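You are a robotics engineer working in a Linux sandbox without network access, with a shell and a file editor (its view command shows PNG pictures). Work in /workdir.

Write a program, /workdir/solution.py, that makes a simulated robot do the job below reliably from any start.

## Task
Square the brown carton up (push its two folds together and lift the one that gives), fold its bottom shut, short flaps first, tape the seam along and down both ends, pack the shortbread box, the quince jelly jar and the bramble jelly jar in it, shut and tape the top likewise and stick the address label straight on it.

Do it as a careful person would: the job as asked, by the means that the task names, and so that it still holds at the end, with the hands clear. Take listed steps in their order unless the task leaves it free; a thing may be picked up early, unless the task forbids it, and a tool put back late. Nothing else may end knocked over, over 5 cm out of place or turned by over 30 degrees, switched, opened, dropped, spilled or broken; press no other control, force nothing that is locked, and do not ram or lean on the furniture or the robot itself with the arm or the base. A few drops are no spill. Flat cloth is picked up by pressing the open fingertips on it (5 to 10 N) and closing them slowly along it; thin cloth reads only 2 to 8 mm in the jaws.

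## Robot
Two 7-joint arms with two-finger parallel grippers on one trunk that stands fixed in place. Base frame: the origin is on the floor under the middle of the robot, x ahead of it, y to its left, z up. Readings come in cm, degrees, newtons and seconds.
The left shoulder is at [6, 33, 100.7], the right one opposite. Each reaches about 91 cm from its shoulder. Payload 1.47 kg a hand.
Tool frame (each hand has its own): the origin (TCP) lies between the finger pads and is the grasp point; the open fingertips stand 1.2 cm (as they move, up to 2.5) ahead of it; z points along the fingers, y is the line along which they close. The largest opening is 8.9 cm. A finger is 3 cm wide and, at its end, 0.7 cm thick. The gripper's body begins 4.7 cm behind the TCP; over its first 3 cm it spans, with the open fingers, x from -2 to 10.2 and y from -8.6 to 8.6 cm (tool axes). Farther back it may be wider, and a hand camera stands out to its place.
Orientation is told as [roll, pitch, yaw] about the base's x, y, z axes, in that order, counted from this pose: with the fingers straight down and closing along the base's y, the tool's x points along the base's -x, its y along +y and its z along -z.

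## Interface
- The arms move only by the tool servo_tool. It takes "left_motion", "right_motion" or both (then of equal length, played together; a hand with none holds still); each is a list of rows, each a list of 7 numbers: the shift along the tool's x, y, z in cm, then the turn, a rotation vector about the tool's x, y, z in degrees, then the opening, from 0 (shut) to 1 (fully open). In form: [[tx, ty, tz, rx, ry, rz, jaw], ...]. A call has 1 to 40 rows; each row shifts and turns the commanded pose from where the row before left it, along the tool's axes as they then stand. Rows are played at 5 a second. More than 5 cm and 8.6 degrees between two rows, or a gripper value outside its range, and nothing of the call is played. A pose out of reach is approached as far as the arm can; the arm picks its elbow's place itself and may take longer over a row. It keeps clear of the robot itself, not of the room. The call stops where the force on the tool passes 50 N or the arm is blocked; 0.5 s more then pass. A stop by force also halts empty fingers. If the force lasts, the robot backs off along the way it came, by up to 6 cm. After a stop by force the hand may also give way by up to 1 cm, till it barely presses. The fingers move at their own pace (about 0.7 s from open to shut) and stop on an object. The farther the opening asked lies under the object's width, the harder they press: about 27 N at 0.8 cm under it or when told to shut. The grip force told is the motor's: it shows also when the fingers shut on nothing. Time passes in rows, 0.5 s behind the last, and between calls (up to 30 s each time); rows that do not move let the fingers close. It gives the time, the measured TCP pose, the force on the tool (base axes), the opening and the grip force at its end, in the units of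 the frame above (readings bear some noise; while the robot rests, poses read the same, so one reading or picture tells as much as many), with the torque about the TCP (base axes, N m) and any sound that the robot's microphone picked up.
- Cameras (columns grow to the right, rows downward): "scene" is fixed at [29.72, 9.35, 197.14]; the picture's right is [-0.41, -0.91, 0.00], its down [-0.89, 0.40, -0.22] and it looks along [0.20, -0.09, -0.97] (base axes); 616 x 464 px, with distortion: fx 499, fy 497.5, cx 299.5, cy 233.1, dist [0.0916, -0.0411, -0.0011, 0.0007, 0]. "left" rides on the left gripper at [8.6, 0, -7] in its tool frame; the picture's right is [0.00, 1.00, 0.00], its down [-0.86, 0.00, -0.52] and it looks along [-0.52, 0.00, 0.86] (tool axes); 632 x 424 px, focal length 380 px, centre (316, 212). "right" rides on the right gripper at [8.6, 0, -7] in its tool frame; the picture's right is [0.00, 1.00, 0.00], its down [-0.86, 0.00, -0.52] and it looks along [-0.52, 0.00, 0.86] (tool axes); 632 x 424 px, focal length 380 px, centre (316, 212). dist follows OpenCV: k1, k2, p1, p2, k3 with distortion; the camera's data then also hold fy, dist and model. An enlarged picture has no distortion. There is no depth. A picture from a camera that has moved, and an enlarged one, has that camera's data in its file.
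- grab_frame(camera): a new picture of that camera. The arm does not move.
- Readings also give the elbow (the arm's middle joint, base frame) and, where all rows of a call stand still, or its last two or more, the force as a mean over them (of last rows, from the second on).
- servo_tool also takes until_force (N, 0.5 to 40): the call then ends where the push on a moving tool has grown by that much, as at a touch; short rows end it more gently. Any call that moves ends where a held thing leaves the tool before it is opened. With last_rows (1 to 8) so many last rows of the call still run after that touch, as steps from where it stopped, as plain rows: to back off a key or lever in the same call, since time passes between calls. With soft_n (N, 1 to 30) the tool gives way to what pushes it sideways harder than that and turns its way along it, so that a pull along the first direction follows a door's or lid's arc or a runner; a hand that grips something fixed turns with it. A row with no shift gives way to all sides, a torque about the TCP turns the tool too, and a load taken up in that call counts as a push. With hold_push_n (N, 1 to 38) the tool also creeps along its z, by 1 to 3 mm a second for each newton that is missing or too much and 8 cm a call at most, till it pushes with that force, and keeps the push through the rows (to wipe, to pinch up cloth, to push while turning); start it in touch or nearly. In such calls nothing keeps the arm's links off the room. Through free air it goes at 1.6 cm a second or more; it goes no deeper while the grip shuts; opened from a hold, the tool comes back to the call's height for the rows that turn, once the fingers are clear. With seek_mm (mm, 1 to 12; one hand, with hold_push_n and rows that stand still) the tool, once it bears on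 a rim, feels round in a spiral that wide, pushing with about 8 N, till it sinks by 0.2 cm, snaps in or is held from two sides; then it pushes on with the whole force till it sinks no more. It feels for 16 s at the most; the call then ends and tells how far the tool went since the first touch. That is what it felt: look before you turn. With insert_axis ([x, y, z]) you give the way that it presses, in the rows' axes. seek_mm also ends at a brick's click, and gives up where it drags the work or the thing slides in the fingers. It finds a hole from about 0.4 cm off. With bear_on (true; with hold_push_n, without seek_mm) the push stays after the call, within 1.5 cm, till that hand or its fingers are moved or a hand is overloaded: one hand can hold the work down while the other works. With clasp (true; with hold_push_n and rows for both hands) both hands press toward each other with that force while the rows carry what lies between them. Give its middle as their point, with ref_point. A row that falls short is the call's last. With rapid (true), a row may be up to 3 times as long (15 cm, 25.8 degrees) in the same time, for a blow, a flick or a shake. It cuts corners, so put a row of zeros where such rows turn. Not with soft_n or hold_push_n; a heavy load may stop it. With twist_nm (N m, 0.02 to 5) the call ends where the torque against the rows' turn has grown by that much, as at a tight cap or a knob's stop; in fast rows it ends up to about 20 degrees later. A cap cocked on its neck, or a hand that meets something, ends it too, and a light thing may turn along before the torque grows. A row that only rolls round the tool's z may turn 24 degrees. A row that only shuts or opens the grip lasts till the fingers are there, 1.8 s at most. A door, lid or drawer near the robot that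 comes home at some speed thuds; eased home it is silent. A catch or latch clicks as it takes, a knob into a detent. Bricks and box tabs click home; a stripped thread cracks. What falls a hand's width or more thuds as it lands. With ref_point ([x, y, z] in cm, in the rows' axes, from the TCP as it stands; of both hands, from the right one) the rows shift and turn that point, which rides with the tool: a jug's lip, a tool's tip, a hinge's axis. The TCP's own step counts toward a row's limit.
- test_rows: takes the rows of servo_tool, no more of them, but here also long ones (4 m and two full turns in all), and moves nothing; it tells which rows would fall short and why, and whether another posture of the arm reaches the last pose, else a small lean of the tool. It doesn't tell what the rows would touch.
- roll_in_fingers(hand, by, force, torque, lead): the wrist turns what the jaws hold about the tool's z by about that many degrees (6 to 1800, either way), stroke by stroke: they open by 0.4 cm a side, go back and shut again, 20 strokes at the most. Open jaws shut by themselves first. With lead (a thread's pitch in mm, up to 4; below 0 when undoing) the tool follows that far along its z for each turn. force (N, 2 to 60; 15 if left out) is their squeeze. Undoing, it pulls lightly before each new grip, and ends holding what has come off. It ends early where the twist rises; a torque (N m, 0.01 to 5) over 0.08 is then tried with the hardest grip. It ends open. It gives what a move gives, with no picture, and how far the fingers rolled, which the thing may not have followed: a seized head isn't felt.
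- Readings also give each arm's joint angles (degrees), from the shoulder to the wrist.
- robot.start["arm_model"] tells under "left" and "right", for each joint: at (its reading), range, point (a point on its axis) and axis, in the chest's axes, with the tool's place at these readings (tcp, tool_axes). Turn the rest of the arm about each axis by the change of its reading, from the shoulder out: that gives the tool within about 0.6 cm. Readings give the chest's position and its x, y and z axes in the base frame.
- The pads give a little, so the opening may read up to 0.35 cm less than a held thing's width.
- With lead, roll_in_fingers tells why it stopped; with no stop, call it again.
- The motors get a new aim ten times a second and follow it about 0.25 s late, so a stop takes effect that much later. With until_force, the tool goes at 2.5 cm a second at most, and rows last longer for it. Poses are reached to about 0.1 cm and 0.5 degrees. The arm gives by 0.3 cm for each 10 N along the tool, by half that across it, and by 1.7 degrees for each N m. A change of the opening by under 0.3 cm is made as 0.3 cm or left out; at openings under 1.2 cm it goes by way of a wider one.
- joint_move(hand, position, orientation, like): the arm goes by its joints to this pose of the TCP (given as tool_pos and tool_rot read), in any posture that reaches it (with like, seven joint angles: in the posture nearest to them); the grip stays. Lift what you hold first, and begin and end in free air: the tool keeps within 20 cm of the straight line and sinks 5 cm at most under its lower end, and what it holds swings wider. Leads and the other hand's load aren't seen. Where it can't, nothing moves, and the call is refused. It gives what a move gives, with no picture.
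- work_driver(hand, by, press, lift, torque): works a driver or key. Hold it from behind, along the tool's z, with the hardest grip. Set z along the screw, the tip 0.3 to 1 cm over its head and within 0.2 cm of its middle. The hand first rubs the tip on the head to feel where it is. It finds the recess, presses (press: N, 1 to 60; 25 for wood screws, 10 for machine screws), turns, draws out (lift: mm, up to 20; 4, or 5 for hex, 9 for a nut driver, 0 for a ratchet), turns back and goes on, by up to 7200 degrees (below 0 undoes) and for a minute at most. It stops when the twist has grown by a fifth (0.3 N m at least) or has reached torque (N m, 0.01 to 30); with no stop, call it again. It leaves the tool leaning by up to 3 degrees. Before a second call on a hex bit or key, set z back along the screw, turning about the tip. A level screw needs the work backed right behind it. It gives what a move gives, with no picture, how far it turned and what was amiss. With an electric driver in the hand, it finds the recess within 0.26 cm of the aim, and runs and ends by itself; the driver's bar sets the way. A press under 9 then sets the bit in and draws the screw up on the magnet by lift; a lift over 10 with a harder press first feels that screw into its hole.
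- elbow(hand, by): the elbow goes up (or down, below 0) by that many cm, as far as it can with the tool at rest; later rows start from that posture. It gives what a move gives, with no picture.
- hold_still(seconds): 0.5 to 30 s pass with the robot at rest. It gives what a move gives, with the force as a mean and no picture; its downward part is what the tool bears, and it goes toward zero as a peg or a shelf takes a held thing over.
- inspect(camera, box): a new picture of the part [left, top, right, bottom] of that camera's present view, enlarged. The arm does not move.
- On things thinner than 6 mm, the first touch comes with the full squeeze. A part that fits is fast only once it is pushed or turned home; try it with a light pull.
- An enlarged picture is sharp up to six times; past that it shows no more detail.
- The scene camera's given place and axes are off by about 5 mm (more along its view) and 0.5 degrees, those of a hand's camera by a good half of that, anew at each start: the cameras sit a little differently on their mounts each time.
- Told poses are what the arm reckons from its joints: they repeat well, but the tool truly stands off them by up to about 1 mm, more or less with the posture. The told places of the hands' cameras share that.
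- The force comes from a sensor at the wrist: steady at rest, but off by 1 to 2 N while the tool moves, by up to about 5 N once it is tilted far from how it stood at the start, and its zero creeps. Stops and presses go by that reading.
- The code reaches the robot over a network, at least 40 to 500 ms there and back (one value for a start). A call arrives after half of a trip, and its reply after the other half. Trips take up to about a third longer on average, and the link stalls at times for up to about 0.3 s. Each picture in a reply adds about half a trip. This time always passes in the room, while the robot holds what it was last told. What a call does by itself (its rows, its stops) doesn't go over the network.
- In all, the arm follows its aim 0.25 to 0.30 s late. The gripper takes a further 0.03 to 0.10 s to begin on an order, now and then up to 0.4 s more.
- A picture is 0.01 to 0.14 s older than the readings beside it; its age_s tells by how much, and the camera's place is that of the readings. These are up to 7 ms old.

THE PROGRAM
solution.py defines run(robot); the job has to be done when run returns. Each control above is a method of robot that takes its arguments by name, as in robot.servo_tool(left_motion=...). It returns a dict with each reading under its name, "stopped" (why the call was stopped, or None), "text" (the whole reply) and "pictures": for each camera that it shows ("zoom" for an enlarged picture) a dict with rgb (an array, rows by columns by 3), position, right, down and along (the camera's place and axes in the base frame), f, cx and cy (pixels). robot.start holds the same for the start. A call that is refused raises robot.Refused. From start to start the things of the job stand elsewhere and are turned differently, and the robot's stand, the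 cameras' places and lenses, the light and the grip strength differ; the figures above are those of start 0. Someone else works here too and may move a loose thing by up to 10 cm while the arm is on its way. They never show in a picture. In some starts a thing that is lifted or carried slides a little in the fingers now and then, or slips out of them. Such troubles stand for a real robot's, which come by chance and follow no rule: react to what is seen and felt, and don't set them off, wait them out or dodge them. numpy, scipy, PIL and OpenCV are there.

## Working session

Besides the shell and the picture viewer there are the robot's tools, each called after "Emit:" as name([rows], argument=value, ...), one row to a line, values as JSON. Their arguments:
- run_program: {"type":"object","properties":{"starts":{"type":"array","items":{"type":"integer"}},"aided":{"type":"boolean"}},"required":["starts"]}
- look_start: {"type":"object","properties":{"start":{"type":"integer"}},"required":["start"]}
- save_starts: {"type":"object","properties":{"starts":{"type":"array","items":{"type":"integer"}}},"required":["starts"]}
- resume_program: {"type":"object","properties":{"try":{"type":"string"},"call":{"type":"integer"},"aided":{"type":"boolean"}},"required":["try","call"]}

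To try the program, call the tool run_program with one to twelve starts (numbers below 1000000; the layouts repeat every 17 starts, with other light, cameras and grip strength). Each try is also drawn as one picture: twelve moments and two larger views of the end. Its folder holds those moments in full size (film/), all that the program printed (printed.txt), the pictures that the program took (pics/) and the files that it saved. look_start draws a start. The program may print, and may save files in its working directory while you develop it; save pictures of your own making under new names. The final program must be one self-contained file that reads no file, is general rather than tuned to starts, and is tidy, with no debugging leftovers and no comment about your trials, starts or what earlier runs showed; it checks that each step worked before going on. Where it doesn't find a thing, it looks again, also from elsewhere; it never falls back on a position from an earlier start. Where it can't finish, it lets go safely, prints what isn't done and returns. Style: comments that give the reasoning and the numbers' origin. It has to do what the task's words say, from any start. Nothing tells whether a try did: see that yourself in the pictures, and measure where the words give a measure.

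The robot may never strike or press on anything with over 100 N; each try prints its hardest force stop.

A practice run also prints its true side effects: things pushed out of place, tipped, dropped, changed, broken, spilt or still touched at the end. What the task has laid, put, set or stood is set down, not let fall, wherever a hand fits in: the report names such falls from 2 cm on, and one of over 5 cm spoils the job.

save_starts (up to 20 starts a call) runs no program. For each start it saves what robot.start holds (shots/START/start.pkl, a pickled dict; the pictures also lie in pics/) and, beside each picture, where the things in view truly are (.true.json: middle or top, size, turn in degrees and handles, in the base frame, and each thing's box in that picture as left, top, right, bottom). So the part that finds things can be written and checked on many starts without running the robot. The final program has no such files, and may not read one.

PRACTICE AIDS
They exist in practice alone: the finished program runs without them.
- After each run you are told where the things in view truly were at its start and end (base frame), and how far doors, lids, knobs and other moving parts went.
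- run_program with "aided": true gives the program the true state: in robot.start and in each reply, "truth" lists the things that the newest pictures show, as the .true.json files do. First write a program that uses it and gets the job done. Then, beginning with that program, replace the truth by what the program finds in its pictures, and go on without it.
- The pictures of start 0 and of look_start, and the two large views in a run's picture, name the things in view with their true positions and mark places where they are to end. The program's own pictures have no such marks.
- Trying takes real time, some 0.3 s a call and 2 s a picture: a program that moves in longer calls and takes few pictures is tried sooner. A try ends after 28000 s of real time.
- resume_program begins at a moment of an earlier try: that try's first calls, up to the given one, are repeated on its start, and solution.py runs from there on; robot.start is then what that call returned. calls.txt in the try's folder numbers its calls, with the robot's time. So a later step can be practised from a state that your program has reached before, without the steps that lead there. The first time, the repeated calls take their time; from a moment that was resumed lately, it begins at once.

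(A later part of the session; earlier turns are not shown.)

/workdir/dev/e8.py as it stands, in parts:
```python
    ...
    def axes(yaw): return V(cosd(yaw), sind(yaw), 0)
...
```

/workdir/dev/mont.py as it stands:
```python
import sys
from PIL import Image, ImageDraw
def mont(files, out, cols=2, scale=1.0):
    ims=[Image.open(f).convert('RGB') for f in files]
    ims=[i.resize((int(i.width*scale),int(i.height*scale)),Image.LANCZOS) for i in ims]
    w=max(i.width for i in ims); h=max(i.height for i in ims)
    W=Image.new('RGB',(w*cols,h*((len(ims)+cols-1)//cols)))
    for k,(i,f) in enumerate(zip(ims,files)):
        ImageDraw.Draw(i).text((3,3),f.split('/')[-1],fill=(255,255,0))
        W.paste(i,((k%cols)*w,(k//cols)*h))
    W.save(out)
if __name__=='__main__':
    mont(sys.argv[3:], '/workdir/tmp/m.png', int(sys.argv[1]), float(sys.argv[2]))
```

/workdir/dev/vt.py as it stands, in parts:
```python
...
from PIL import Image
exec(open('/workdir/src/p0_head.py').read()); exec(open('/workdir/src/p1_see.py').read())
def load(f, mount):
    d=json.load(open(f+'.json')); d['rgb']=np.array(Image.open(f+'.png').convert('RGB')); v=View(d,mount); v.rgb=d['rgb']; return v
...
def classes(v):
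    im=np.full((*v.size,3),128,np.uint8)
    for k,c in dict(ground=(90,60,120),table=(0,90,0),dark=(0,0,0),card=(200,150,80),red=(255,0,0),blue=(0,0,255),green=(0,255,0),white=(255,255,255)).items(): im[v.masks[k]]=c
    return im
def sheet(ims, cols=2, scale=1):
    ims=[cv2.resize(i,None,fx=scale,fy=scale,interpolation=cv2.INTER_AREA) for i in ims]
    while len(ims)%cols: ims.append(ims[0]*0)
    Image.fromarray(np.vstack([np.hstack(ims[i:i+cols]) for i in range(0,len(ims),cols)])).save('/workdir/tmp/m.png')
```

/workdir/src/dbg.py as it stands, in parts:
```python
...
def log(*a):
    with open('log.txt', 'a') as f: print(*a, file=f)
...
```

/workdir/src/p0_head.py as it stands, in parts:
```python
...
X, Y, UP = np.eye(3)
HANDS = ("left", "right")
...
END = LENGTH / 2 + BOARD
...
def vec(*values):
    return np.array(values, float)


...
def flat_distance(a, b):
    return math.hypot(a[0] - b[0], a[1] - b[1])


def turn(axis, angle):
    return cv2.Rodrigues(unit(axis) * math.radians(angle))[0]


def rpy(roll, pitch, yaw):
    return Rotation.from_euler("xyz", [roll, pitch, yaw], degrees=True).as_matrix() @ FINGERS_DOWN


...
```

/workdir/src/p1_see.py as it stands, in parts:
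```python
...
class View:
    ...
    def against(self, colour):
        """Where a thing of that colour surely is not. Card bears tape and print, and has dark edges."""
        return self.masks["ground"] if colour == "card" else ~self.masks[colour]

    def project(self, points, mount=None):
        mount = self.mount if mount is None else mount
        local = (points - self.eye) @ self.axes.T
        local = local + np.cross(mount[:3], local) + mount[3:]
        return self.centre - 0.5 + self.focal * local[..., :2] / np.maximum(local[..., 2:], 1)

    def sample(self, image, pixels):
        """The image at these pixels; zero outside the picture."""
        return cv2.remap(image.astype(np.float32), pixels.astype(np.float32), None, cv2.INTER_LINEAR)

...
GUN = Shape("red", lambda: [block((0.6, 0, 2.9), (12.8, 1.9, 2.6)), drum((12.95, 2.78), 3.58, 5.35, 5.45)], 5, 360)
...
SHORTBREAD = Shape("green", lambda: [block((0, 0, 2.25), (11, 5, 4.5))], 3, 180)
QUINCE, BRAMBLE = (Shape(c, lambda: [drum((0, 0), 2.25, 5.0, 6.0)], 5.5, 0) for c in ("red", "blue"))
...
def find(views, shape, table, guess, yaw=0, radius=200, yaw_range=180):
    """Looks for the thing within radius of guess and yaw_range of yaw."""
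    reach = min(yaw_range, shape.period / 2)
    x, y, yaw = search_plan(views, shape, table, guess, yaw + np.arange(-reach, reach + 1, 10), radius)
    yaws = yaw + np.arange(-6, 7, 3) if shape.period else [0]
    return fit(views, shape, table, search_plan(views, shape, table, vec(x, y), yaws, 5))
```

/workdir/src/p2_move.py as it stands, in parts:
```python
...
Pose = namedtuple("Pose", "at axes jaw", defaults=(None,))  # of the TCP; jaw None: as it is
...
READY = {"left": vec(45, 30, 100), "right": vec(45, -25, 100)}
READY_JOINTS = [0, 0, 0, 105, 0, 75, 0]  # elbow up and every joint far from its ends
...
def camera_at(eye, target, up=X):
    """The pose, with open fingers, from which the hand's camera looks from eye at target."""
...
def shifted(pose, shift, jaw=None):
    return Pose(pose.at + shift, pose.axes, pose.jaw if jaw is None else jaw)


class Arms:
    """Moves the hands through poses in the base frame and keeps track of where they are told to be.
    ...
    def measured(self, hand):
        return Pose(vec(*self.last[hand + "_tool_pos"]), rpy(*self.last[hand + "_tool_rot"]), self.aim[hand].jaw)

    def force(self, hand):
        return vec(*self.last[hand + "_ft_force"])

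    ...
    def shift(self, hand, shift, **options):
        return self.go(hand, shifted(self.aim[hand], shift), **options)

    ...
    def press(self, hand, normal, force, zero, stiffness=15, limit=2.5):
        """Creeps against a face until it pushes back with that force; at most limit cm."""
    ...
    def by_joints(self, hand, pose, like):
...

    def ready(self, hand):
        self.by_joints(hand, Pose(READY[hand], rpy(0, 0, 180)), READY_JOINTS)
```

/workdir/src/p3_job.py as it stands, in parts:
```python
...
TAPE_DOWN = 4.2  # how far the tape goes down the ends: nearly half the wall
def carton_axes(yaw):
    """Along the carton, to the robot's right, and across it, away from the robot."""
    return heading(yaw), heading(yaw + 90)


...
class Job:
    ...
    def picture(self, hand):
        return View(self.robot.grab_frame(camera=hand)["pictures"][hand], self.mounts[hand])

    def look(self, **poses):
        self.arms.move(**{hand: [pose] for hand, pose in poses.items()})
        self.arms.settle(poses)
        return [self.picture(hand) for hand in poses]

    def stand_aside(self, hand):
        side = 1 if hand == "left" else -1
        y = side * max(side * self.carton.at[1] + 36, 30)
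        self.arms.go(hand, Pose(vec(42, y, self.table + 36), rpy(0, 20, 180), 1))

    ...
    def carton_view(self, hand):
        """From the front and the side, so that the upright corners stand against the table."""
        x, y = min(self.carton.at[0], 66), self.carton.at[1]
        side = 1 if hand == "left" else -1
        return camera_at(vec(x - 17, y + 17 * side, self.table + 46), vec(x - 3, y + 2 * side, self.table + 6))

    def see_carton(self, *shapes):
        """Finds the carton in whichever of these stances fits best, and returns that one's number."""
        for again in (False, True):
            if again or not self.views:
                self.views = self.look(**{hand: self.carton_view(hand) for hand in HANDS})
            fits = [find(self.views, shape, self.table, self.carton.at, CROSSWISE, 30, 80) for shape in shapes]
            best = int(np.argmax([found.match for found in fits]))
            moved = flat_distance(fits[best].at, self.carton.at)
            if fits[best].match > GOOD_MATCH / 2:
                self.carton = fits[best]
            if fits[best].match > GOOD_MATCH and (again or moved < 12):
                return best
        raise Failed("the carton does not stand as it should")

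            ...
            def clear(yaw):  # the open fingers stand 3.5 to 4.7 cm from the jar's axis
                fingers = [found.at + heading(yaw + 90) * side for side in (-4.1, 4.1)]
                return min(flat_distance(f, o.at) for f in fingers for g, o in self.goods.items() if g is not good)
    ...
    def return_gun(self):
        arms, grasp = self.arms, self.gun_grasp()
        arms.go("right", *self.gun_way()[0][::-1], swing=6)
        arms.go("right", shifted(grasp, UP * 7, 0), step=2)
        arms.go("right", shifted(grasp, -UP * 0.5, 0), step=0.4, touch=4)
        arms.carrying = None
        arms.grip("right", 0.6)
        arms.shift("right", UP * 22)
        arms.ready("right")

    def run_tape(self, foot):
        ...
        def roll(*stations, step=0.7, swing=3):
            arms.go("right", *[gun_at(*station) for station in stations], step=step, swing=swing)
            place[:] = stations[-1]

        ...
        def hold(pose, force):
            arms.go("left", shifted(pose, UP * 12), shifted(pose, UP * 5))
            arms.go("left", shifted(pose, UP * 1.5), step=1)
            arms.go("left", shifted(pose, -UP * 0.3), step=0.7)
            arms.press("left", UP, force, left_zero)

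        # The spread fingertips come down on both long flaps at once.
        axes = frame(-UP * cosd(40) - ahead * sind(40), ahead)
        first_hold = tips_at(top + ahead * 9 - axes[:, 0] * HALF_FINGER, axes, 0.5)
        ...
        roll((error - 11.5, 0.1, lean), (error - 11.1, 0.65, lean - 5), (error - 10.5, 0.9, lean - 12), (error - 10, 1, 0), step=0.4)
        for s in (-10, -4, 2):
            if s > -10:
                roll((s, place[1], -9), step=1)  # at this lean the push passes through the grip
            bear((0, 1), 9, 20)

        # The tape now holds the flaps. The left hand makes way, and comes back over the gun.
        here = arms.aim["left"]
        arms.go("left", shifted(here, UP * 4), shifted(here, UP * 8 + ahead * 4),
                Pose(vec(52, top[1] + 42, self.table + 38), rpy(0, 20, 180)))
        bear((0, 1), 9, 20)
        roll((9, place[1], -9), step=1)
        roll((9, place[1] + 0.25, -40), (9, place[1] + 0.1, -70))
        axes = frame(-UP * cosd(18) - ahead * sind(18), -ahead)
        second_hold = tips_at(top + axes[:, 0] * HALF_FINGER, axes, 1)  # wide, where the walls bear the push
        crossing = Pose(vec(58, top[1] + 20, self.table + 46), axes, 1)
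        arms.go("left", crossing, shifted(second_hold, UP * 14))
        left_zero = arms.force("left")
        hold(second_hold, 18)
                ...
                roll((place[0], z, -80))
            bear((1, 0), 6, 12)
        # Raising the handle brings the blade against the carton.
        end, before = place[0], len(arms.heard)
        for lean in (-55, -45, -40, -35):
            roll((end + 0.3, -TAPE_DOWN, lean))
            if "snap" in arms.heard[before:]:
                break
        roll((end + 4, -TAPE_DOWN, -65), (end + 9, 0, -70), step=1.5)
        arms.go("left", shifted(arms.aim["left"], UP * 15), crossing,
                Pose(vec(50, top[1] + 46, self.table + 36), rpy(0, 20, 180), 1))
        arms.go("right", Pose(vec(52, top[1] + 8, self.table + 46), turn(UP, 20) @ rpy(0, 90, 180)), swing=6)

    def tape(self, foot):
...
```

```bash
cd /workdir; src/lg 063 103 131 j | cut -c1-200
```

```text
103 [229] see_carton:637 L 42.6,17.0,109.6 F 0,-1,-2 w8.9 j -28,-70,43,154,71,45,-14 R 42.5,-9.2,109.6 F 0,0,0 w8.9 j 3,-46,34,153,21,17,31
104 PIC v104_left see_carton:637
105 PIC v105_right see_carton:637
   FIT card lv10.6 [90, 52, 85] -> [59.93, 3.89] -88.1 [87.0, 49.0, 85.0, 56.0, 85.0, 1.0, -0.0, 0.0, 1.0] m0.93
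   TRUE [53.7, 3.8, 84.6] -88.0 90 bbf=52 bw=92 fbf=48 lbf=88 lw=88 rbf=88 rw=88
106 [234] carry:1033 L 59.2,20.3,96.2 F -0,-1,-1 w3.5 j -65,18,71,120,34,42,66 R 59.6,-12.7,96.2 F 0,0,0 w3.5 j 25,3,-7,128,108,23,-8
107 [239] carry:1034 L 59.1,18.8,86.2 F -1,-1,-1 w3.5 j -52,31,61,125,31,26,61 R 59.7,-11.2,86.2 F 0,0,0 w3.5 j 26,16,-8,127,128,29,-29
108 [240] squeeze:1006 L 59.4,17.3,86.2 F -2,7,0 w3.5 j -49,31,60,124,31,24,63 R 59.8,-9.7,86.2 F 0,-7,1 w3.6 j 27,17,-7,125,132,27,-31
109 [244] carry:1037 L 54.4,12.4,86.2 F -4,6,0 w3.5 j -47,31,77,141,53,-18,77 R 68.0,-10.8,86.2 F 4,-6,0 w3.6 j 15,36,-10,99,84,56,-10
110 [245] carry:1039 L 53.6,13.5,86.3 F 0,-1,-1 w3.5 j -52,31,81,143,52,-18,76 R 68.6,-11.6,86.3 F -0,0,0 w3.5 j 14,37,-10,98,83,58,-10
111 [247] carry:1040 L 52.0,16.1,104.3 F 0,-1,-1 w3.5 j -136,23,155,142,19,20,117 R 70.0,-14.1,104.3 F 0,0,0 w3.5 j 12,25,-14,89,70,67,12
112 [251] see_carton:637 L 44.1,14.4,109.6 F 0,-0,-2 w8.9 j -132,45,160,152,-55,26,78 R 44.3,-11.7,109.5 F 0,0,-0 w8.9 j 7,-42,25,154,12,14,34
113 PIC v113_left see_carton:637
114 PIC v114_right see_carton:637
   FIT card lv10.6 [90, 52, 85] -> [61.57, 1.32] -58.1 [89.0, 49.0, 86.0, 51.0, 86.0, -1.0, -0.0, 1.0, 2.0] m0.92
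   TRUE [56.2, -2.1, 84.6] -58.0 90 bbf=50 bw=90 fbf=48 lbf=86 lw=90 rbf=86 rw=90
   FIT card lv10.6 [90, 52, 85] -> [61.57, 1.32] -58.1 [89.0, 49.0, 86.0, 51.0, 86.0, -1.0, -0.0, 1.0, 2.0] m0.92
   FIT card lv10.6 [90, 90, 90] -> [61.56, 1.32] -58.2 [89.0, 90.0, 90.0, 91.0, 90.0, -1.0, -0.0, 0.0, 2.0] m0.85
115 [259] pick_gun:1149 R 65.8,-25.8,99.1 F 0,0,0 w8.9 j -2,26,11,79,-5,76,-175
116 [260] pick_gun:1150 R 65.7,-25.9,88.0 F 0,0,0 w8.9 j -2,30,11,90,-6,60,-174
117 PIC v117_right pick_gun:1150
   FIT red lv5.0 [] -> [62.59, -26.19] 4.5 [] m0.93
118 [263] pick_gun:1160 R 65.5,-25.9,84.3 F 0,-0,0 w5.3 j -2,32,11,94,-7,54,-173
119 [266] pick_gun:1161 R 65.5,-26.0,77.2 F -0,-0,0 w5.3 j -2,39,11,96,-10,46,-172
120 [268] pick_gun:1162 R 65.5,-25.9,77.3 F -2,-0,5 w2.2 j -2,39,11,96,-10,46,-172
121 [272] pick_gun:1168 R 65.3,-25.9,103.1 F -0,0,-4 w2.2 j -4,26,15,72,-7,83,-174
122 [281] pick_gun:1169 R 61.0,-29.9,111.8 F 1,0,-4 w2.2 j 6,-15,-3,130,-10,17,11
123 [283] pick_gun:1169 R 62.0,-29.9,114.0 F 0,1,-4 w2.2 j -46,0,53,144,8,-54,-5
124 [287] run_tape:1219 L 56.7,9.3,106.3 F 0,-1,-1 w4.5 j -110,8,131,120,31,36,121
125 [288] hold:1211 L 56.7,9.3,97.3 F -0,-1,-1 w4.5 j -104,-2,124,126,55,31,99
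126 [290] hold:1212 L 56.8,9.3,94.2 F -0,-1,4 w4.5 j -110,-7,130,126,66,31,90
127 [291] hold:1213 L 56.9,9.2,92.6 F -0,-2,9 w4.5 j -111,-10,130,126,71,32,86
128 [292] hold:1214 L 56.9,9.2,92.3 F -1,-1,10 w4.5 j -111,-10,130,126,72,32,85
129 [293] hold:1214 L 56.9,9.2,92.1 F -1,-1,11 w4.6 j -111,-11,130,126,73,32,84
130 [294] hold:1214 L 57.0,9.2,92.1 F -2,-1,14 w4.6 j -111,-11,130,126,73,32,84
131 [297] run_tape:1225 R 79.2,-27.5,107.9 F -0,0,-4 w2.2 j -54,70,72,97,-58,-20,32
```

```bash
cd /workdir; python - <<'EOF'
p='src/p2_move.py'; s=open(p).read()
s=s.replace('''    def ready(self, hand):
        self.by_joints(hand, Pose(READY[hand], rpy(0, 0, 180)), READY_JOINTS)
''','''    def ready(self, hand):
        self.by_joints(hand, Pose(READY[hand], rpy(0, 0, 180)), READY_JOINTS)

    def unwind(self, hand):
        """Near the body the first and third joints line up, and may wind toward their ends."""
        if abs(self.last[hand + "_joint angles"][2]) > 90:
            self.ready(hand)
''')
open(p,'w').write(s)
p='src/p3_job.py'; s=open(p).read()
s=s.replace('''        return [self.picture(hand) for hand in poses]
''','''        return [self.picture(hand) for hand in poses]
''')
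s=s.replace('''                self.views = self.look(**{hand: self.carton_view(hand) for hand in HANDS})
''','''                self.views = self.look(**{hand: self.carton_view(hand) for hand in HANDS})
                for hand in HANDS:
                    self.arms.unwind(hand)
''')
s=s.replace('''            arms.press("left", UP, force, left_zero)
''','''            arms.press("left", UP, force, left_zero)
            arms.shift("left", (arms.force("left") - left_zero) * vec(0.08, 0.08, 0))  # eases the sideways push
            arms.press("left", UP, force, left_zero)
''')
s=s.replace('''        roll((end + 4, -TAPE_DOWN, -65), (end + 9, 0, -70), step=1.5)
        arms.go("left", shifted(arms.aim["left"], UP * 15), crossing,
                Pose(vec(50, top[1] + 46, self.table + 36), rpy(0, 20, 180), 1))
        arms.go("right", Pose(vec(52, top[1] + 8, self.table + 46), turn(UP, 20) @ rpy(0, 90, 180)), swing=6)
''','''        roll((end + 3.5, -TAPE_DOWN, -45), (end + 3.5, -TAPE_DOWN, -78), step=1.5, swing=6)
        arms.go("left", shifted(arms.aim["left"], UP * 15), crossing, aside)
        roll((end + 3.5, 4, -55), (end - 4, 10, -10), step=3, swing=6)
''')
s=s.replace('''        arms.go("left", shifted(here, UP * 4), shifted(here, UP * 8 + ahead * 4),
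                Pose(vec(52, top[1] + 42, self.table + 38), rpy(0, 20, 180)))
''','''        aside = Pose(vec(52, top[1] + 50, self.table + 38), rpy(0, 20, 180))
        arms.go("left", shifted(here, UP * 4), shifted(here, UP * 8 + ahead * 4), aside)
''')
s=s.replace('''        arms.go("right", shifted(grasp, -UP * 0.5, 0), step=0.4, touch=4)
''','''        arms.go("right", shifted(grasp, -UP * 0.3, 0), step=0.4, touch=10)  # enough to level it if it droops
''')
open(p,'w').write(s)
EOF
cat > src/x2.py <<'EOF'
def gunlog(self, tag):
    for cam in ('right', 'scene'):
        r = self.robot.grab_frame(camera=cam)
    P = self.arms.measured('right')
    log('   GUN', tag, [(t['tilt'], np.round(P.axes.T @ (vec(*t['centre']) - P.at), 1).tolist(), np.round(P.axes.T @ (vec(*t['handles'][0]) - P.at), 1).tolist()) for t in r['truth'] if 'gun' in t['name']], self.arms.last['right_torque'])
_go = Arms.go
def go(self, hand, *poses, **o):
    r = _go(self, hand, *poses, **o)
    if self.carrying == hand == 'right' and JOB and (len(poses) > 1 or o.get('step', 4) >= 1): gunlog(JOB, '')
    return r
Arms.go = go
JOB = None
_pg = Job.pick_gun
def pg(self):
    global JOB; JOB = self
    _pg(self)
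    P = self.arms.aim['right']
    self.look(left=camera_at(P.at + vec(0, 38, 2), P.at + vec(0, 0, -9), UP))
    self.stand_aside('left')
Job.pick_gun = pg
EOF
src/mk from=060:3 x2.py
```

```text
060_start17 call 102
```

Emit:
resume_program(try="060_start17", call=102, aided=true)

```text
start 17: the program crashed; ended at 819 s after 330 calls; force stops 0; side effects: none; picture: runs/064_start17/film.png
truly, at the start (base frame, cm): brown carton middle [69.4, 10.8, 74.2], turned -93.0 degrees; shortbread box middle [64.6, 41.2, 76.2], turned -163.0 degrees; brown carton inside top [65.5, 11.0, 80.3], turned -93.0 degrees; quince jelly jar middle [55.6, 31.9, 77.0], turned -65.0 degrees; bramble jelly jar middle [71.6, 27.9, 77.0], turned -4.0 degrees; address label middle [62.9, -43.2, 81.5], turned -75.0 degrees; brown carton right bottom flap middle [61.4, -5.4, 74.4], turned to -0.0 degrees (shut 90.0, open 0.0); brown carton back bottom flap middle [61.3, -0.9, 75.0], turned to 0.0 degrees (shut 90.0, open 0.0); brown carton left bottom flap middle [62.4, 15.6, 74.8], turned to 0.0 degrees (shut 90.0, open 0.0); brown carton front bottom flap middle [61.8, 11.1, 74.2], turned to 0.0 degrees (shut 90.0, open 0.0); brown carton back wall middle [68.9, -1.2, 75.0], turned to 178.0 degrees (shut 90.0, open 0.0); brown carton left wall middle [69.6, 15.3, 74.8], turned to 2.0 degrees (shut 90.0, open 0.0); red tape gun middle [71.9, -23.8, 76.9], turned 5.0 degrees; brown carton back top flap middle [76.5, -1.5, 75.0], turned to 0.0 degrees (shut 90.0, open 0.0); brown carton left top flap middle [76.9, 15.0, 74.8], turned to 0.0 degrees (shut 90.0, open 0.0)
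truly, at the end (base frame, cm): brown carton middle [66.3, 4.3, 78.7], turned -90.0 degrees; shortbread box middle [59.9, 1.2, 76.8], turned -180.0 degrees; brown carton inside top [60.1, 4.2, 74.8], turned -90.0 degrees; quince jelly jar middle [63.1, 7.2, 77.5], turned -82.0 degrees; bramble jelly jar middle [71.6, 27.9, 77.0], turned -4.0 degrees; address label middle [62.9, -43.2, 81.5], turned -75.0 degrees; brown carton back top flap middle [53.9, 4.1, 86.4], turned to 0.7 degrees (shut 90.0, open 0.0); brown carton left top flap middle [60.0, 15.0, 86.0], turned to -1.3 degrees (shut 90.0, open 0.0); brown carton back wall middle [53.9, 4.1, 78.7], turned to 90.4 degrees (shut 90.0, open 0.0); brown carton left wall middle [60.0, 14.9, 78.7], turned to 89.6 degrees (shut 90.0, open 0.0); brown carton front top flap middle [66.3, 4.3, 86.4], turned to -0.0 degrees (shut 90.0, open 0.0); brown carton right top flap middle [60.2, -6.5, 86.0], turned to -1.2 degrees (shut 90.0, open 0.0); brown carton left bottom flap middle [60.0, 11.8, 74.6], turned to 89.8 degrees (shut 90.0, open 0.0); brown carton back bottom flap middle [57.0, 4.2, 74.2], turned to 90.1 degrees (shut 90.0, open 0.0); label stand middle [65.5, -42.5, 77.7], turned -75.0 degrees; brown carton right wall middle [60.1, -6.5, 78.7], turned to 89.6 degrees (shut 90.0, open 0.0)
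truly, parts that move: brown carton right bottom flap turns from 90 (shut) to 0 (open) degrees: -0 at the start, -0 to 90 on the way, 89.8 at the end; brown carton back bottom flap turns from 90 (shut) to 0 (open) degrees: 0 at the start, 0 to 90.4 on the way, 90.1 at the end; brown carton left bottom flap turns from 90 (shut) to 0 (open) degrees: 0 at the start, 0 to 90 on the way, 89.8 at the end; brown carton front bottom flap turns from 90 (shut) to 0 (open) degrees: 0 at the start, 0 to 90.4 on the way, 90.2 at the end; brown carton back wall turns from 90 (shut) to 0 (open) degrees: 178 at the start, 89.9 to 178 on the way, 90.4 at the end; brown carton left wall turns from 90 (shut) to 0 (open) degrees: 2 at the start, 2 to 90.1 on the way, 89.6 at the end; brown carton back top flap turns from 90 (shut) to 0 (open) degrees: 0 at the start, 0 to 0.9 on the way, 0.7 at the end; brown carton left top flap turns from 90 (shut) to 0 (open) degrees: 0 at the start, -2 to 0 on the way, -1.3 at the end
Traceback (most recent call last):
  File "solution.py", line 1498, in run
    SPY = Spy(robot); _run(SPY); log('===== end', SPY.n)
                      ~~~~^^^^^
  File "solution.py", line 1410, in run
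    step()
    ~~~~^^
  File "solution.py", line 1489, in g
    f()
    ~^^
  File "solution.py", line 1392, in pack_all
    self.achieve(lambda: good not in self.goods and self.is_packed(good), lambda: self.pack(good))
    ~~~~~~~~~~~~^^^^^^^^^^^^^^^^^^^^^^^^^^^^^^^^^^^^^^^^^^^^^^^^^^^^^^^^^^^^^^^^^^^^^^^^^^^^^^^^^^
  File "solution.py", line 689, in achieve
    action()
    ~~~~~~^^
  File "solution.py", line 1392, in <lambda>
    self.achieve(lambda: good not in self.goods and self.is_packed(good), lambda: self.pack(good))
                                                                                  ~~~~~~~~~^^^^^^
  File "solution.py", line 867, in pack
    axes, height = self.pick(good)
                   ~~~~~~~~~^^^^^^
  File "solution.py", line 826, in pick
    self.hover(good)
    ~~~~~~~~~~^^^^^^
  File "solution.py", line 810, in hover
    grasp, _ = self.grasp_pose(good)
               ~~~~~~~~~~~~~~~^^^^^^
  File "solution.py", line 801, in grasp_pose
    yaw = max((outward + d for d in (0, 25, -25, 50, -50, 75)), key=lambda yaw: min(clear(yaw), 4.5))
  File "solution.py", line 801, in <lambda>
    yaw = max((outward + d for d in (0, 25, -25, 50, -50, 75)), key=lambda yaw: min(clear(yaw), 4.5))
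                                                                                    ~~~~~^^^^^
  File "solution.py", line 800, in clear
    return min(flat_distance(f, o.at) for f in fingers for g, o in self.goods.items() if g is not good)
ValueError: min() iterable argument is empty
```

```bash
cd /workdir; src/lg 064 "=====|FIT|TRUE|!!|REFUSED|leant|reach|blocked|limit|thud|TOUCH" | cut -c1-170; grep GUN runs/064*/log.txt | awk 'NR%3==1' | cut -c1-120; ls runs/064*/ | grep -c png; ls runs/064*/ | grep left | head -8 | xargs
```

```text
===== 3 taping the bottom call 102
   FIT card lv10.6 [90, 52, 85] -> [59.93, 3.9] -88.1 [88.0, 49.0, 85.0, 56.0, 85.0, 1.0, -1.0, 0.0, 1.0] m0.93
   TRUE [53.7, 3.8, 84.6] -88.0 90 bbf=52 bw=92 fbf=48 lbf=88 lw=88 rbf=88 rw=88
   FIT card lv10.6 [90, 52, 85] -> [61.54, 1.31] -58.4 [89.0, 49.0, 86.0, 51.0, 86.0, -1.0, 0.0, 1.0, 1.0] m0.92
   TRUE [56.2, -2.1, 84.6] -58.0 90 bbf=50 bw=90 fbf=47 lbf=86 lw=90 rbf=86 rw=90
   FIT card lv10.6 [90, 52, 85] -> [61.54, 1.31] -58.4 [89.0, 49.0, 86.0, 51.0, 86.0, -1.0, 0.0, 1.0, 1.0] m0.92
   FIT card lv10.6 [90, 90, 90] -> [61.54, 1.3] -58.4 [89.0, 90.0, 90.0, 91.0, 90.0, -1.0, -0.0, 1.0, 1.0] m0.84
   FIT red lv5.0 [] -> [62.6, -26.18] 4.5 [] m0.92
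   FIT card lv10.6 [90, 52, 85] -> [61.15, 1.62] -58.2 [89.0, 71.0, 85.0, 73.0, 83.0, -1.0, 0.0, 0.0, 1.0] m0.94
   FIT card lv10.6 [90, 90, 90] -> [61.11, 1.66] -58.0 [89.0, 90.0, 90.0, 92.0, 90.0, -0.0, 0.0, 1.0, 1.0] m0.92
   TRUE [55.8, -1.8, 84.6] -58.0 90 bbf=90 bw=90 fbf=90 lbf=90 lw=90 rbf=90 rw=90
   FIT red lv5.0 [] -> [62.6, -26.39] 3.5 [] m0.93
340 [607] run_tape:1275 R 49.0,20.8,103.0 F -1,1,-4 w2.2 right hand out of reach, approached as far as the arm can: row 1 (row 1: the arm would meet the other arm; short 
   FIT card lv10.6 [90, 52, 85] -> [60.76, 2.06] -58.1 [89.0, 72.0, 85.0, 74.0, 83.0, -1.0, 0.0, 0.0, 1.0] m0.93
   FIT card lv10.6 [90, 90, 90] -> [60.71, 2.11] -58.0 [89.0, 89.0, 90.0, 92.0, 89.0, -1.0, 0.0, 1.0, 1.0] m0.92
   TRUE [55.4, -1.3, 84.6] -58.0 90 bbf=90 bw=90 fbf=90 lbf=90 lw=90 rbf=90 rw=90
   FIT card lv10.6 [90, 90, 90] -> [60.71, 2.11] -58.0 [89.0, 89.0, 90.0, 92.0, 89.0, -1.0, 0.0, 1.0, 1.0] m0.92
   FIT card lv10.6 [90, 90, 90] -> [61.49, 4.68] -90.0 [89.0, 90.0, 90.0, 89.0, 90.0, 0.0, -1.0, 0.0, 1.0] m0.92
   TRUE [55.3, 4.5, 84.6] -90.0 90 bbf=90 bw=90 fbf=90 lbf=90 lw=90 rbf=90 rw=90
===== 4 packing call 370
   FIT card lv10.6 [90, 90, 90] -> [61.49, 4.68] -90.0 [89.0, 90.0, 90.0, 89.0, 90.0, 0.0, -1.0, 0.0, 1.0] m0.92
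   FIT card lv6.5 [90, 0, 0] -> [65.11, 4.49] -90.3 [88.0, 0.0, 0.0, -0.0, -0.0, 90.0, 90.0, 90.0, 90.0] m0.71
   FIT card lv10.6 [90, 90, 90] -> [56.81, 4.35] -89.8 [90.0, 90.0, 90.0, 87.0, 90.0, -10.0, 1.0, 0.0, -2.0] m0.71
   FIT card lv6.5 [90, 0, 0] -> [60.03, 4.56] -89.4 [91.0, -0.0, 0.0, 0.0, 0.0, 90.0, 90.0, 90.0, 90.0] m0.99
   TRUE [60.1, 4.5, 86.5] -90.0 180 bbf=90 bw=90 fbf=90 lbf=90 lw=90 rbf=90 rw=90
   FIT card lv6.5 [90, 0, 0] -> [60.03, 4.56] -89.4 [91.0, -0.0, 0.0, 0.0, 0.0, 90.0, 90.0, 90.0, 90.0] m0.99
   FIT card lv4.9 [90, 0, 0] -> [55.68, 4.51] -89.9 [90.0, -4.0, -13.0, -9.0, 19.0, 90.0, 90.0, 90.0, 90.0] m0.72
   FIT card lv6.5 [90, 0, 0] -> [63.74, 4.46] -89.8 [88.0, 0.0, -0.0, 0.0, -0.0, 90.0, 90.0, 90.0, 90.0] m0.70
   FIT card lv4.9 [90, 0, 0] -> [60.17, 4.59] -89.5 [90.0, 2.0, 4.0, 2.0, 2.0, 90.0, 90.0, 90.0, 90.0] m0.92
   TRUE [66.2, 4.5, 78.7] -90.0 90 bbf=90 bw=90 lbf=90 lw=90 rbf=90 rw=90
   FIT card lv4.9 [90, 0, 0] -> [60.1, 4.57] -89.6 [90.0, 2.0, 3.0, 2.0, 2.0, 90.0, 90.0, 90.0, 90.0] m0.92
   TRUE [66.2, 4.5, 78.7] -90.0 90 bbf=90 bw=90 lbf=90 lw=90 rbf=90 rw=90
   FIT green lv3.0 [] -> [64.58, 41.46] 17.6 [] m0.15
   FIT green lv3.0 [] -> [64.85, 41.46] 17.0 [] m1.00
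   FIT green lv3.0 [] -> [59.98, 1.53] 0.4 [] m0.57
   FIT card lv4.9 [90, 0, 0] -> [60.12, 4.14] -89.6 [90.0, 2.0, 2.0, 2.0, 2.0, 90.0, 90.0, 90.0, 90.0] m0.87
   TRUE [66.3, 4.0, 78.7] -90.0 90 bbf=90 bw=90 fbf=90 lbf=90 lw=90 rbf=90 rw=90
   FIT red lv5.5 [] -> [56.42, 50.21] -1.9 [] m0.41
   FIT red lv5.5 [] -> [56.63, 49.88] 1.2 [] m0.99
   FIT red lv5.5 [] -> [63.09, 7.2] -0.6 [] m1.00
   FIT card lv4.9 [90, 0, 0] -> [60.13, 4.37] -89.3 [90.0, 2.0, 2.0, 2.0, 0.0, 90.0, 90.0, 90.0, 90.0] m0.85
   TRUE [66.3, 4.3, 78.7] -90.0 90 bbf=90 bw=90 fbf=90 lbf=90 lw=90 rbf=90 rw=90
   GUN  [(0, [-6.7, 1.6, 0.1], [2.7, -0.1, 0.2])] [-0.15, 0.41, -0.02]
   GUN  [(85, [-6.6, 1.8, 0.2], [2.8, 0.1, 0.1])] [-0.23, -0.18, -0.11]
   GUN  [(86, [-6.5, 1.8, 0.2], [2.8, -0.0, 0.2])] [-0.47, -0.3, 0.06]
   GUN  [(90, [-6.5, 1.8, 0.2], [2.8, 0.1, 0.2])] [0.31, 0.22, -0.02]
   GUN  [(90, [-6.5, 1.8, 0.2], [2.9, 0.2, 0.2])] [-0.09, 0.04, -0.06]
   GUN  [(90, [-6.5, 1.8, 0.2], [2.9, 0.1, 0.3])] [0.15, 0.15, -0.07]
   GUN  [(90, [-6.6, 1.8, 0.2], [2.7, 0.1, 0.3])] [0.29, 0.26, -0.05]
   GUN  [(90, [-6.6, 1.7, 0.1], [2.7, 0.1, 0.2])] [0.29, 0.24, -0.11]
   GUN  [(1, [-6.4, 1.6, 0.3], [2.9, -0.1, 0.2])] [-0.13, 0.34, -0.02]
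   GUN  [(90, [-6.5, 1.7, 0.4], [2.9, 0.1, 0.2])] [-0.17, -0.12, -0.04]
   GUN  [(85, [-6.4, 1.8, 0.4], [2.9, 0.1, 0.3])] [-0.37, -0.21, -0.02]
   GUN  [(90, [-6.4, 1.8, 0.4], [2.8, 0.0, 0.3])] [-0.67, -0.4, -0.02]
   GUN  [(90, [-6.4, 1.8, 0.3], [2.9, 0.2, 0.3])] [0.16, 0.27, 0.02]
   GUN  [(90, [-6.4, 1.8, 0.3], [2.9, 0.1, 0.3])] [-0.08, 0.06, -0.02]
   GUN  [(90, [-6.5, 1.8, 0.4], [2.8, 0.0, 0.4])] [0.28, 0.26, 0.02]
   GUN  [(90, [-6.5, 1.6, 0.3], [2.8, -0.1, 0.4])] [0.31, 0.22, -0.06]
   GUN  [(0, [-6.4, 1.7, 0.5], [3.0, -0.1, 0.4])] [-0.15, 0.37, 0.01]
129
v104_left.json v104_left.png v113_left.json v113_left.png v130_left.json v130_left.png v238_left.json v238_left.png
```

```bash
cd /workdir; src/lg 064 398 440 | cut -c1-150; d=runs/064_start17; python dev/mont.py 3 0.75 $d/v123_right.png $d/v126_right.png $d/v130_left.png $(ls $d/v4*_left.png | sed -n '2,7p')
```

```text
398 PIC v398_left search:625
   FIT green lv3.0 [] -> [64.85, 41.46] 17.0 [] m1.00
399 [746] pick:828 L 64.8,41.4,86.0 F 0,-0,-0 w7.6
400 [749] pick:829 L 64.8,41.5,79.0 F 0,-0,0 w7.6
401 [751] pick:830 L 64.8,41.4,79.0 F 0,-1,1 w4.9
402 [755] pack:874 L 60.1,2.9,97.3 F 1,-0,-1 w4.9
403 [763] pack:878 L 60.0,1.3,80.9 F 0,-0,-2 w4.9
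404 [765] set_down:839 L 60.1,1.3,79.7 F 1,-0,-1 w4.9 stopped in row 6 (left hand): the force on the tool changed by as much as was asked; the command
405 [766] set_down:841 L 60.1,1.3,79.8 F 1,0,0 w6.0
406 [769] set_down:842 L 60.1,1.3,97.8 F 0,-0,-0 w6.0
407 [770] is_packed:849 L 52.3,6.1,105.2 F 1,0,-2 w8.8
408 PIC v408_left is_packed:849
   FIT green lv3.0 [] -> [59.98, 1.53] 0.4 [] m0.57
409 [773] see_carton:642 L 42.8,17.7,109.7 F 1,-0,-2 w8.8 R 42.8,-8.5,109.5 F 0,0,0 w8.9
410 PIC v410_left see_carton:642
411 PIC v411_right see_carton:642
   FIT card lv4.9 [90, 0, 0] -> [60.12, 4.14] -89.6 [90.0, 2.0, 2.0, 2.0, 2.0, 90.0, 90.0, 90.0, 90.0] m0.87
   TRUE [66.3, 4.0, 78.7] -90.0 90 bbf=90 bw=90 fbf=90 lbf=90 lw=90 rbf=90 rw=90
412 [777] stand_aside:614 R 41.9,-31.9,110.0 F 0,1,1 w8.9
413 [779] hover:813 L 55.5,49.6,100.0 F 1,-0,-0 w8.8
414 [781] hover:815 L 55.4,49.4,89.5 F 0,-0,-0 w8.8
415 PIC v415_left hover:815
   FIT red lv5.5 [] -> [56.42, 50.21] -1.9 [] m0.41
416 [782] hover:817 L 55.3,49.5,101.5 F 0,-0,-0 w8.8
417 [784] search:625 L 46.7,30.1,112.9 F 1,0,-2 w8.8
418 PIC v418_left search:625
   FIT red lv5.5 [] -> [56.63, 49.88] 1.2 [] m0.99
419 [788] pick:828 L 55.7,49.5,87.6 F 0,-1,0 w7.2
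420 [791] pick:829 L 56.6,49.9,80.5 F 0,-0,0 w7.2
421 [793] pick:830 L 56.6,50.0,80.5 F 1,1,0 w4.3
422 [798] pack:874 L 61.7,5.8,98.7 F 0,-0,-2 w4.3
423 [805] pack:878 L 63.1,7.4,82.4 F 0,-0,-2 w4.3
424 [807] set_down:839 L 63.1,7.4,81.3 F 0,-0,0 w4.3 stopped in row 6 (left hand): the force on the tool changed by as much as was asked; the commande
425 [808] set_down:841 L 63.0,7.4,81.2 F 0,-2,-1 w5.5
426 [811] set_down:842 L 63.1,7.4,99.3 F 1,-0,-1 w5.5
427 [813] is_packed:849 L 52.4,5.6,105.3 F 1,-0,-2 w8.9
428 PIC v428_left is_packed:849
   FIT red lv5.5 [] -> [63.09, 7.2] -0.6 [] m1.00
429 [815] see_carton:642 L 42.8,17.3,109.6 F 0,-0,-2 w8.9 R 42.8,-8.9,109.6 F 0,1,1 w8.9
430 PIC v430_left see_carton:642
431 PIC v431_right see_carton:642
   FIT card lv4.9 [90, 0, 0] -> [60.13, 4.37] -89.3 [90.0, 2.0, 2.0, 2.0, 0.0, 90.0, 90.0, 90.0, 90.0] m0.85
   TRUE [66.3, 4.3, 78.7] -90.0 90 bbf=90 bw=90 fbf=90 lbf=90 lw=90 rbf=90 rw=90
432 [818] stand_aside:614 R 41.9,-31.7,109.9 F 0,0,1 w8.9Traceback (most recent call last):
  File "/workdir/dev/mont.py", line 13, in <module>
    mont(sys.argv[3:], '/workdir/tmp/m.png', int(sys.argv[1]), float(sys.argv[2]))
    ~~~~^^^^^^^^^^^^^^^^^^^^^^^^^^^^^^^^^^^^^^^^^^^^^^^^^^^^^^^^^^^^^^^^^^^^^^^^^^
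  File "/workdir/dev/mont.py", line 4, in mont
    ims=[Image.open(f).convert('RGB') for f in files]
         ~~~~~~~~~~^^^
    fp = builtins.open(filename, "rb")
FileNotFoundError: [Errno 2] No such file or directory: 'runs/064_start17/v126_right.png'
```

```bash
cd /workdir; d=runs/064_start17; ls $d | grep 'v1[23].*png' | xargs; python dev/mont.py 3 0.75 $(ls $d/v12*_right.png | sed -n '1p;$p') $d/v130_left.png $d/v395_left.png $d/v415_left.png $d/v428_left.png $d/v238_left.png $d/v239_right.png $d/v408_left.png
```

```text
v123_right.png v124_scene.png v127_right.png v128_scene.png v130_left.png
```

View /workdir/tmp/m.png

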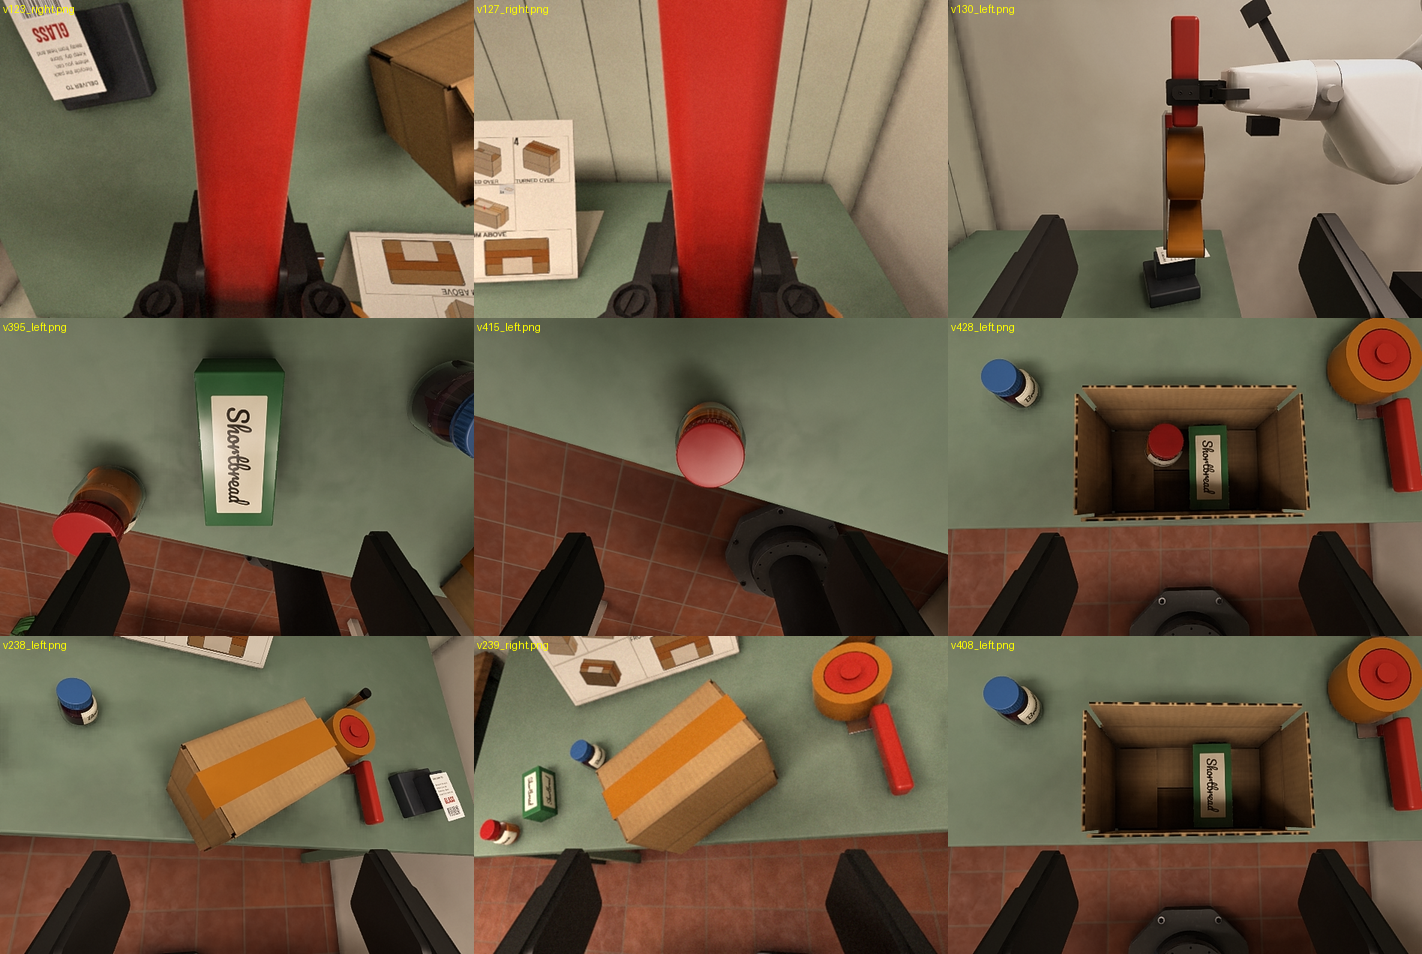

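```bash
cd /workdir; cat dev/vt.py; python - <<'EOF'
p='src/p1_see.py'; s=open(p).read()
s=s.replace('''        """Where a thing of that colour surely is not. Card bears tape and print, and has dark edges."""
        return self.masks["ground"] if colour == "card" else ~self.masks[colour]
''','''        """Where a thing of that colour surely is not.

        Card bears tape and print and has dark edges; glare may whiten any colour.
        """
        if colour == "card":
            return self.masks["ground"]
        return ~self.masks[colour] & ((self.light < 0.3) | (colour == "white"))
''')
open(p,'w').write(s)
p='src/p3_job.py'; s=open(p).read()
s=s.replace('''return min(flat_distance(f, o.at) for f in fingers for g, o in self.goods.items() if g is not good)
            yaw = max((outward + d for d in (0, 25, -25, 50, -50, 75)), key=lambda yaw: min(clear(yaw), 4.5))''','''return min([4.5] + [flat_distance(f, o.at) for f in fingers for g, o in self.goods.items() if g is not good])
            yaw = max((outward + d for d in (0, 25, -25, 50, -50, 75)), key=clear)''')
open(p,'w').write(s)
EOF
cat > dev/v6.py <<'EOF'
exec(open('/workdir/dev/vt.py').read())
d='runs/064_start17/'
for f,sh,g in (('v395_left',SHORTBREAD,(64,41)),('v415_left',QUINCE,(56,50)),('v398_left',SHORTBREAD,(64,41)),('v418_left',QUINCE,(56,50))):
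    v=load(d+f)
    v=v[0] if isinstance(v,tuple) else v
    print(f,find([v],sh,74,vec(*g),radius=14))
c=vec(61.11,1.66,89.55); al,ac=carton_axes(-58)
for f in ('v238_left','v239_right'):
    v=load(d+f); v=v[0] if isinstance(v,tuple) else v
    xs=np.arange(-5,5.1,1)
    for name,pts in (('top',[c+al*s for s in (-9,0,9)]),('left',[c-al*END-UP*z for z in (.5,1.5,2.5,3.5,4.5,5.5)]),('right',[c+al*END-UP*z for z in (.5,1.5,2.5,3.5,4.5,5.5)])):
        for p in pts:
            if name!='top' and name not in f: continue
            px=v.project(np.array([[p+ac*x for x in xs]]))
            print(f,name,np.round(p[2],1),np.round(v.sample(v.red-v.blue,px)[0],1), np.round(v.sample(v.light,px)[0,[1,5]],1))
EOF
python dev/v6.py
```

```text
import sys, json, time, numpy as np
from PIL import Image
exec(open('/workdir/src/p0_head.py').read()); exec(open('/workdir/src/p1_see.py').read())
def load(f, mount):
    d=json.load(open(f+'.json')); d['rgb']=np.array(Image.open(f+'.png').convert('RGB')); v=View(d,mount); v.rgb=d['rgb']; return v
def draw(v, shape, f, table=74):
    im=v.rgb.copy()
    bodies=placed(shape,table,*f.at[:2],f.yaw,*f.form)
    w,n,o=edge_matches(v,shape,bodies,3); p=w@v.project(np.vstack(bodies))
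    for q,k in zip(p,o): cv2.circle(im,(int(round(q[0])),int(round(q[1]))),1,(0,255,255) if abs(k)<2 else (255,0,255),-1)
    v.rgb=im; return im
def classes(v):
    im=np.full((*v.size,3),128,np.uint8)
    for k,c in dict(ground=(90,60,120),table=(0,90,0),dark=(0,0,0),card=(200,150,80),red=(255,0,0),blue=(0,0,255),green=(0,255,0),white=(255,255,255)).items(): im[v.masks[k]]=c
    return im
def sheet(ims, cols=2, scale=1):
    ims=[cv2.resize(i,None,fx=scale,fy=scale,interpolation=cv2.INTER_AREA) for i in ims]
    while len(ims)%cols: ims.append(ims[0]*0)
    Image.fromarray(np.vstack([np.hstack(ims[i:i+cols]) for i in range(0,len(ims),cols)])).save('/workdir/tmp/m.png')Traceback (most recent call last):
  File "/workdir/dev/v6.py", line 4, in <module>
    v=load(d+f)
TypeError: load() missing 1 required positional argument: 'mount'
```

```bash
cd /workdir; sed -i 's/def load(f, mount):/def load(f, mount=np.zeros(6)):/' dev/vt.py; python dev/v6.py
```

```text
v395_left Found(at=array([64.89609576, 41.26547081, 74.        ]), yaw=np.float64(16.85280034420394), form=array([], dtype=float64), match=np.float64(0.3466671188509996))
v415_left Found(at=array([56.68270323, 49.98067719, 74.        ]), yaw=np.float64(-2.525925371419679), form=array([], dtype=float64), match=np.float64(0.4433281578226322))
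v398_left Found(at=array([64.87841983, 41.4535045 , 74.        ]), yaw=np.float64(17.33767472756433), form=array([], dtype=float64), match=np.float64(1.0))
v418_left Found(at=array([56.4535079 , 49.95672392, 74.        ]), yaw=np.float64(0.862244407897452), form=array([], dtype=float64), match=np.float64(1.0))Traceback (most recent call last):
  File "/workdir/dev/v6.py", line 7, in <module>
    c=vec(61.11,1.66,89.55); al,ac=carton_axes(-58)
                                   ^^^^^^^^^^^
NameError: name 'carton_axes' is not defined. Did you mean: 'carton_bodies'?
```

```bash
cd /workdir; sed -i 's/al,ac=carton_axes(-58)/al,ac=heading(-58),heading(32)/' dev/v6.py; cat >> dev/v6.py <<'EOF'
vs=[load(d+f) for f in ('v395_left','v415_left')]
sheet([classes(v) for v in vs]+[np.clip(np.dstack([v.light,v.red,v.blue])*150+128,0,255).astype(np.uint8) for v in vs],2,0.8)
v=vs[0]
for x in range(258,290,4): print(x, np.round([v.light[140,x],v.red[140,x],v.blue[140,x]],2))
v=vs[1]
for y in range(140,235,10): print(y, np.round([v.light[y,325],v.red[y,325],v.blue[y,325]],2))
EOF
python dev/v6.py | tail -n +5
```

```text
v238_left top 89.6 [0.6 0.6 0.6 1.8 1.7 1.7 1.7 1.7 0.6 0.6 0.6] [ 0.1 -0.1]
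v238_left top 89.6 [0.6 0.6 0.6 1.8 1.8 1.8 1.8 1.8 0.6 0.6 0.6] [ 0.2 -0.1]
v238_left top 89.6 [0.6 0.6 0.6 1.7 1.7 1.7 1.7 1.7 0.6 0.6 0.6] [ 0.2 -0.1]
v238_left left 89.0 [0.8 0.8 0.8 1.5 1.5 1.4 1.4 1.5 0.7 0.7 0.7] [-0.5 -0.4]
v238_left left 88.0 [0.8 0.8 0.7 1.4 1.4 1.4 1.4 1.4 0.7 0.7 0.7] [-0.5 -0.4]
v238_left left 87.0 [0.8 0.7 0.7 1.4 1.4 1.4 1.4 1.4 0.7 0.7 0.7] [-0.5 -0.4]
v238_left left 86.0 [0.7 0.7 0.7 1.4 1.4 1.3 1.4 1.4 0.7 0.7 0.7] [-0.5 -0.4]
v238_left left 85.0 [0.7 0.7 0.7 1.4 1.3 1.4 1.3 1.3 0.7 0.7 0.7] [-0.5 -0.5]
v238_left left 84.0 [0.7 0.7 0.7 1.2 1.2 1.2 1.2 1.2 0.7 0.7 0.7] [-0.5 -0.4]
v239_right top 89.6 [0.6 0.6 0.6 1.7 1.8 1.8 1.8 1.7 0.6 0.6 0.6] [ 0.1 -0.1]
v239_right top 89.6 [0.6 0.6 0.6 1.8 1.8 1.8 1.9 1.7 0.6 0.6 0.6] [ 0.2 -0.1]
v239_right top 89.6 [0.6 0.6 0.6 1.7 1.7 1.7 1.7 1.6 0.6 0.6 0.6] [ 0.2 -0.1]
v239_right right 89.0 [0.5 0.5 0.5 1.3 1.6 1.5 1.6 1.6 0.6 0.5 0.5] [-0.3 -0.1]
v239_right right 88.0 [0.6 0.6 0.6 0.6 1.6 1.6 1.6 1.7 1.7 0.7 0.6] [-0.2 -0.1]
v239_right right 87.0 [0.6 0.7 0.7 0.7 0.9 1.7 1.6 1.6 1.7 1.6 0.6] [-0.2 -0.1]
v239_right right 86.0 [0.7 0.6 0.6 0.6 0.6 1.3 1.6 1.6 1.6 1.7 1.4] [-0. -0.]
v239_right right 85.0 [0.7 0.5 0.5 0.5 0.5 0.6 1.7 1.6 1.6 1.6 1.7] [0.1 0.1]
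v239_right right 84.0 [0.7 0.7 0.6 0.5 0.5 0.5 0.6 1.6 1.6 1.7 1.6] [-0.4  0.2]
258 [-0.21  0.02  0.01]
262 [-0.18 -0.01 -0.01]
266 [ 0.38 -0.    0.05]
270 [0.41 0.03 0.07]
274 [0.39 0.03 0.06]
278 [0.36 0.02 0.05]
282 [0.38 0.06 0.06]
286 [0.62 0.12 0.11]
140 [-1.56  1.23 -0.09]
150 [-0.67  0.98  0.13]
160 [-0.54  0.88  0.14]
170 [-0.36  0.76  0.13]
180 [-0.23  0.67  0.14]
190 [-0.11  0.59  0.14]
200 [-0.01  0.53  0.14]
210 [0.07 0.48 0.14]
220 [0.07 0.5  0.14]
230 [-1.2   0.59 -0.15]
```

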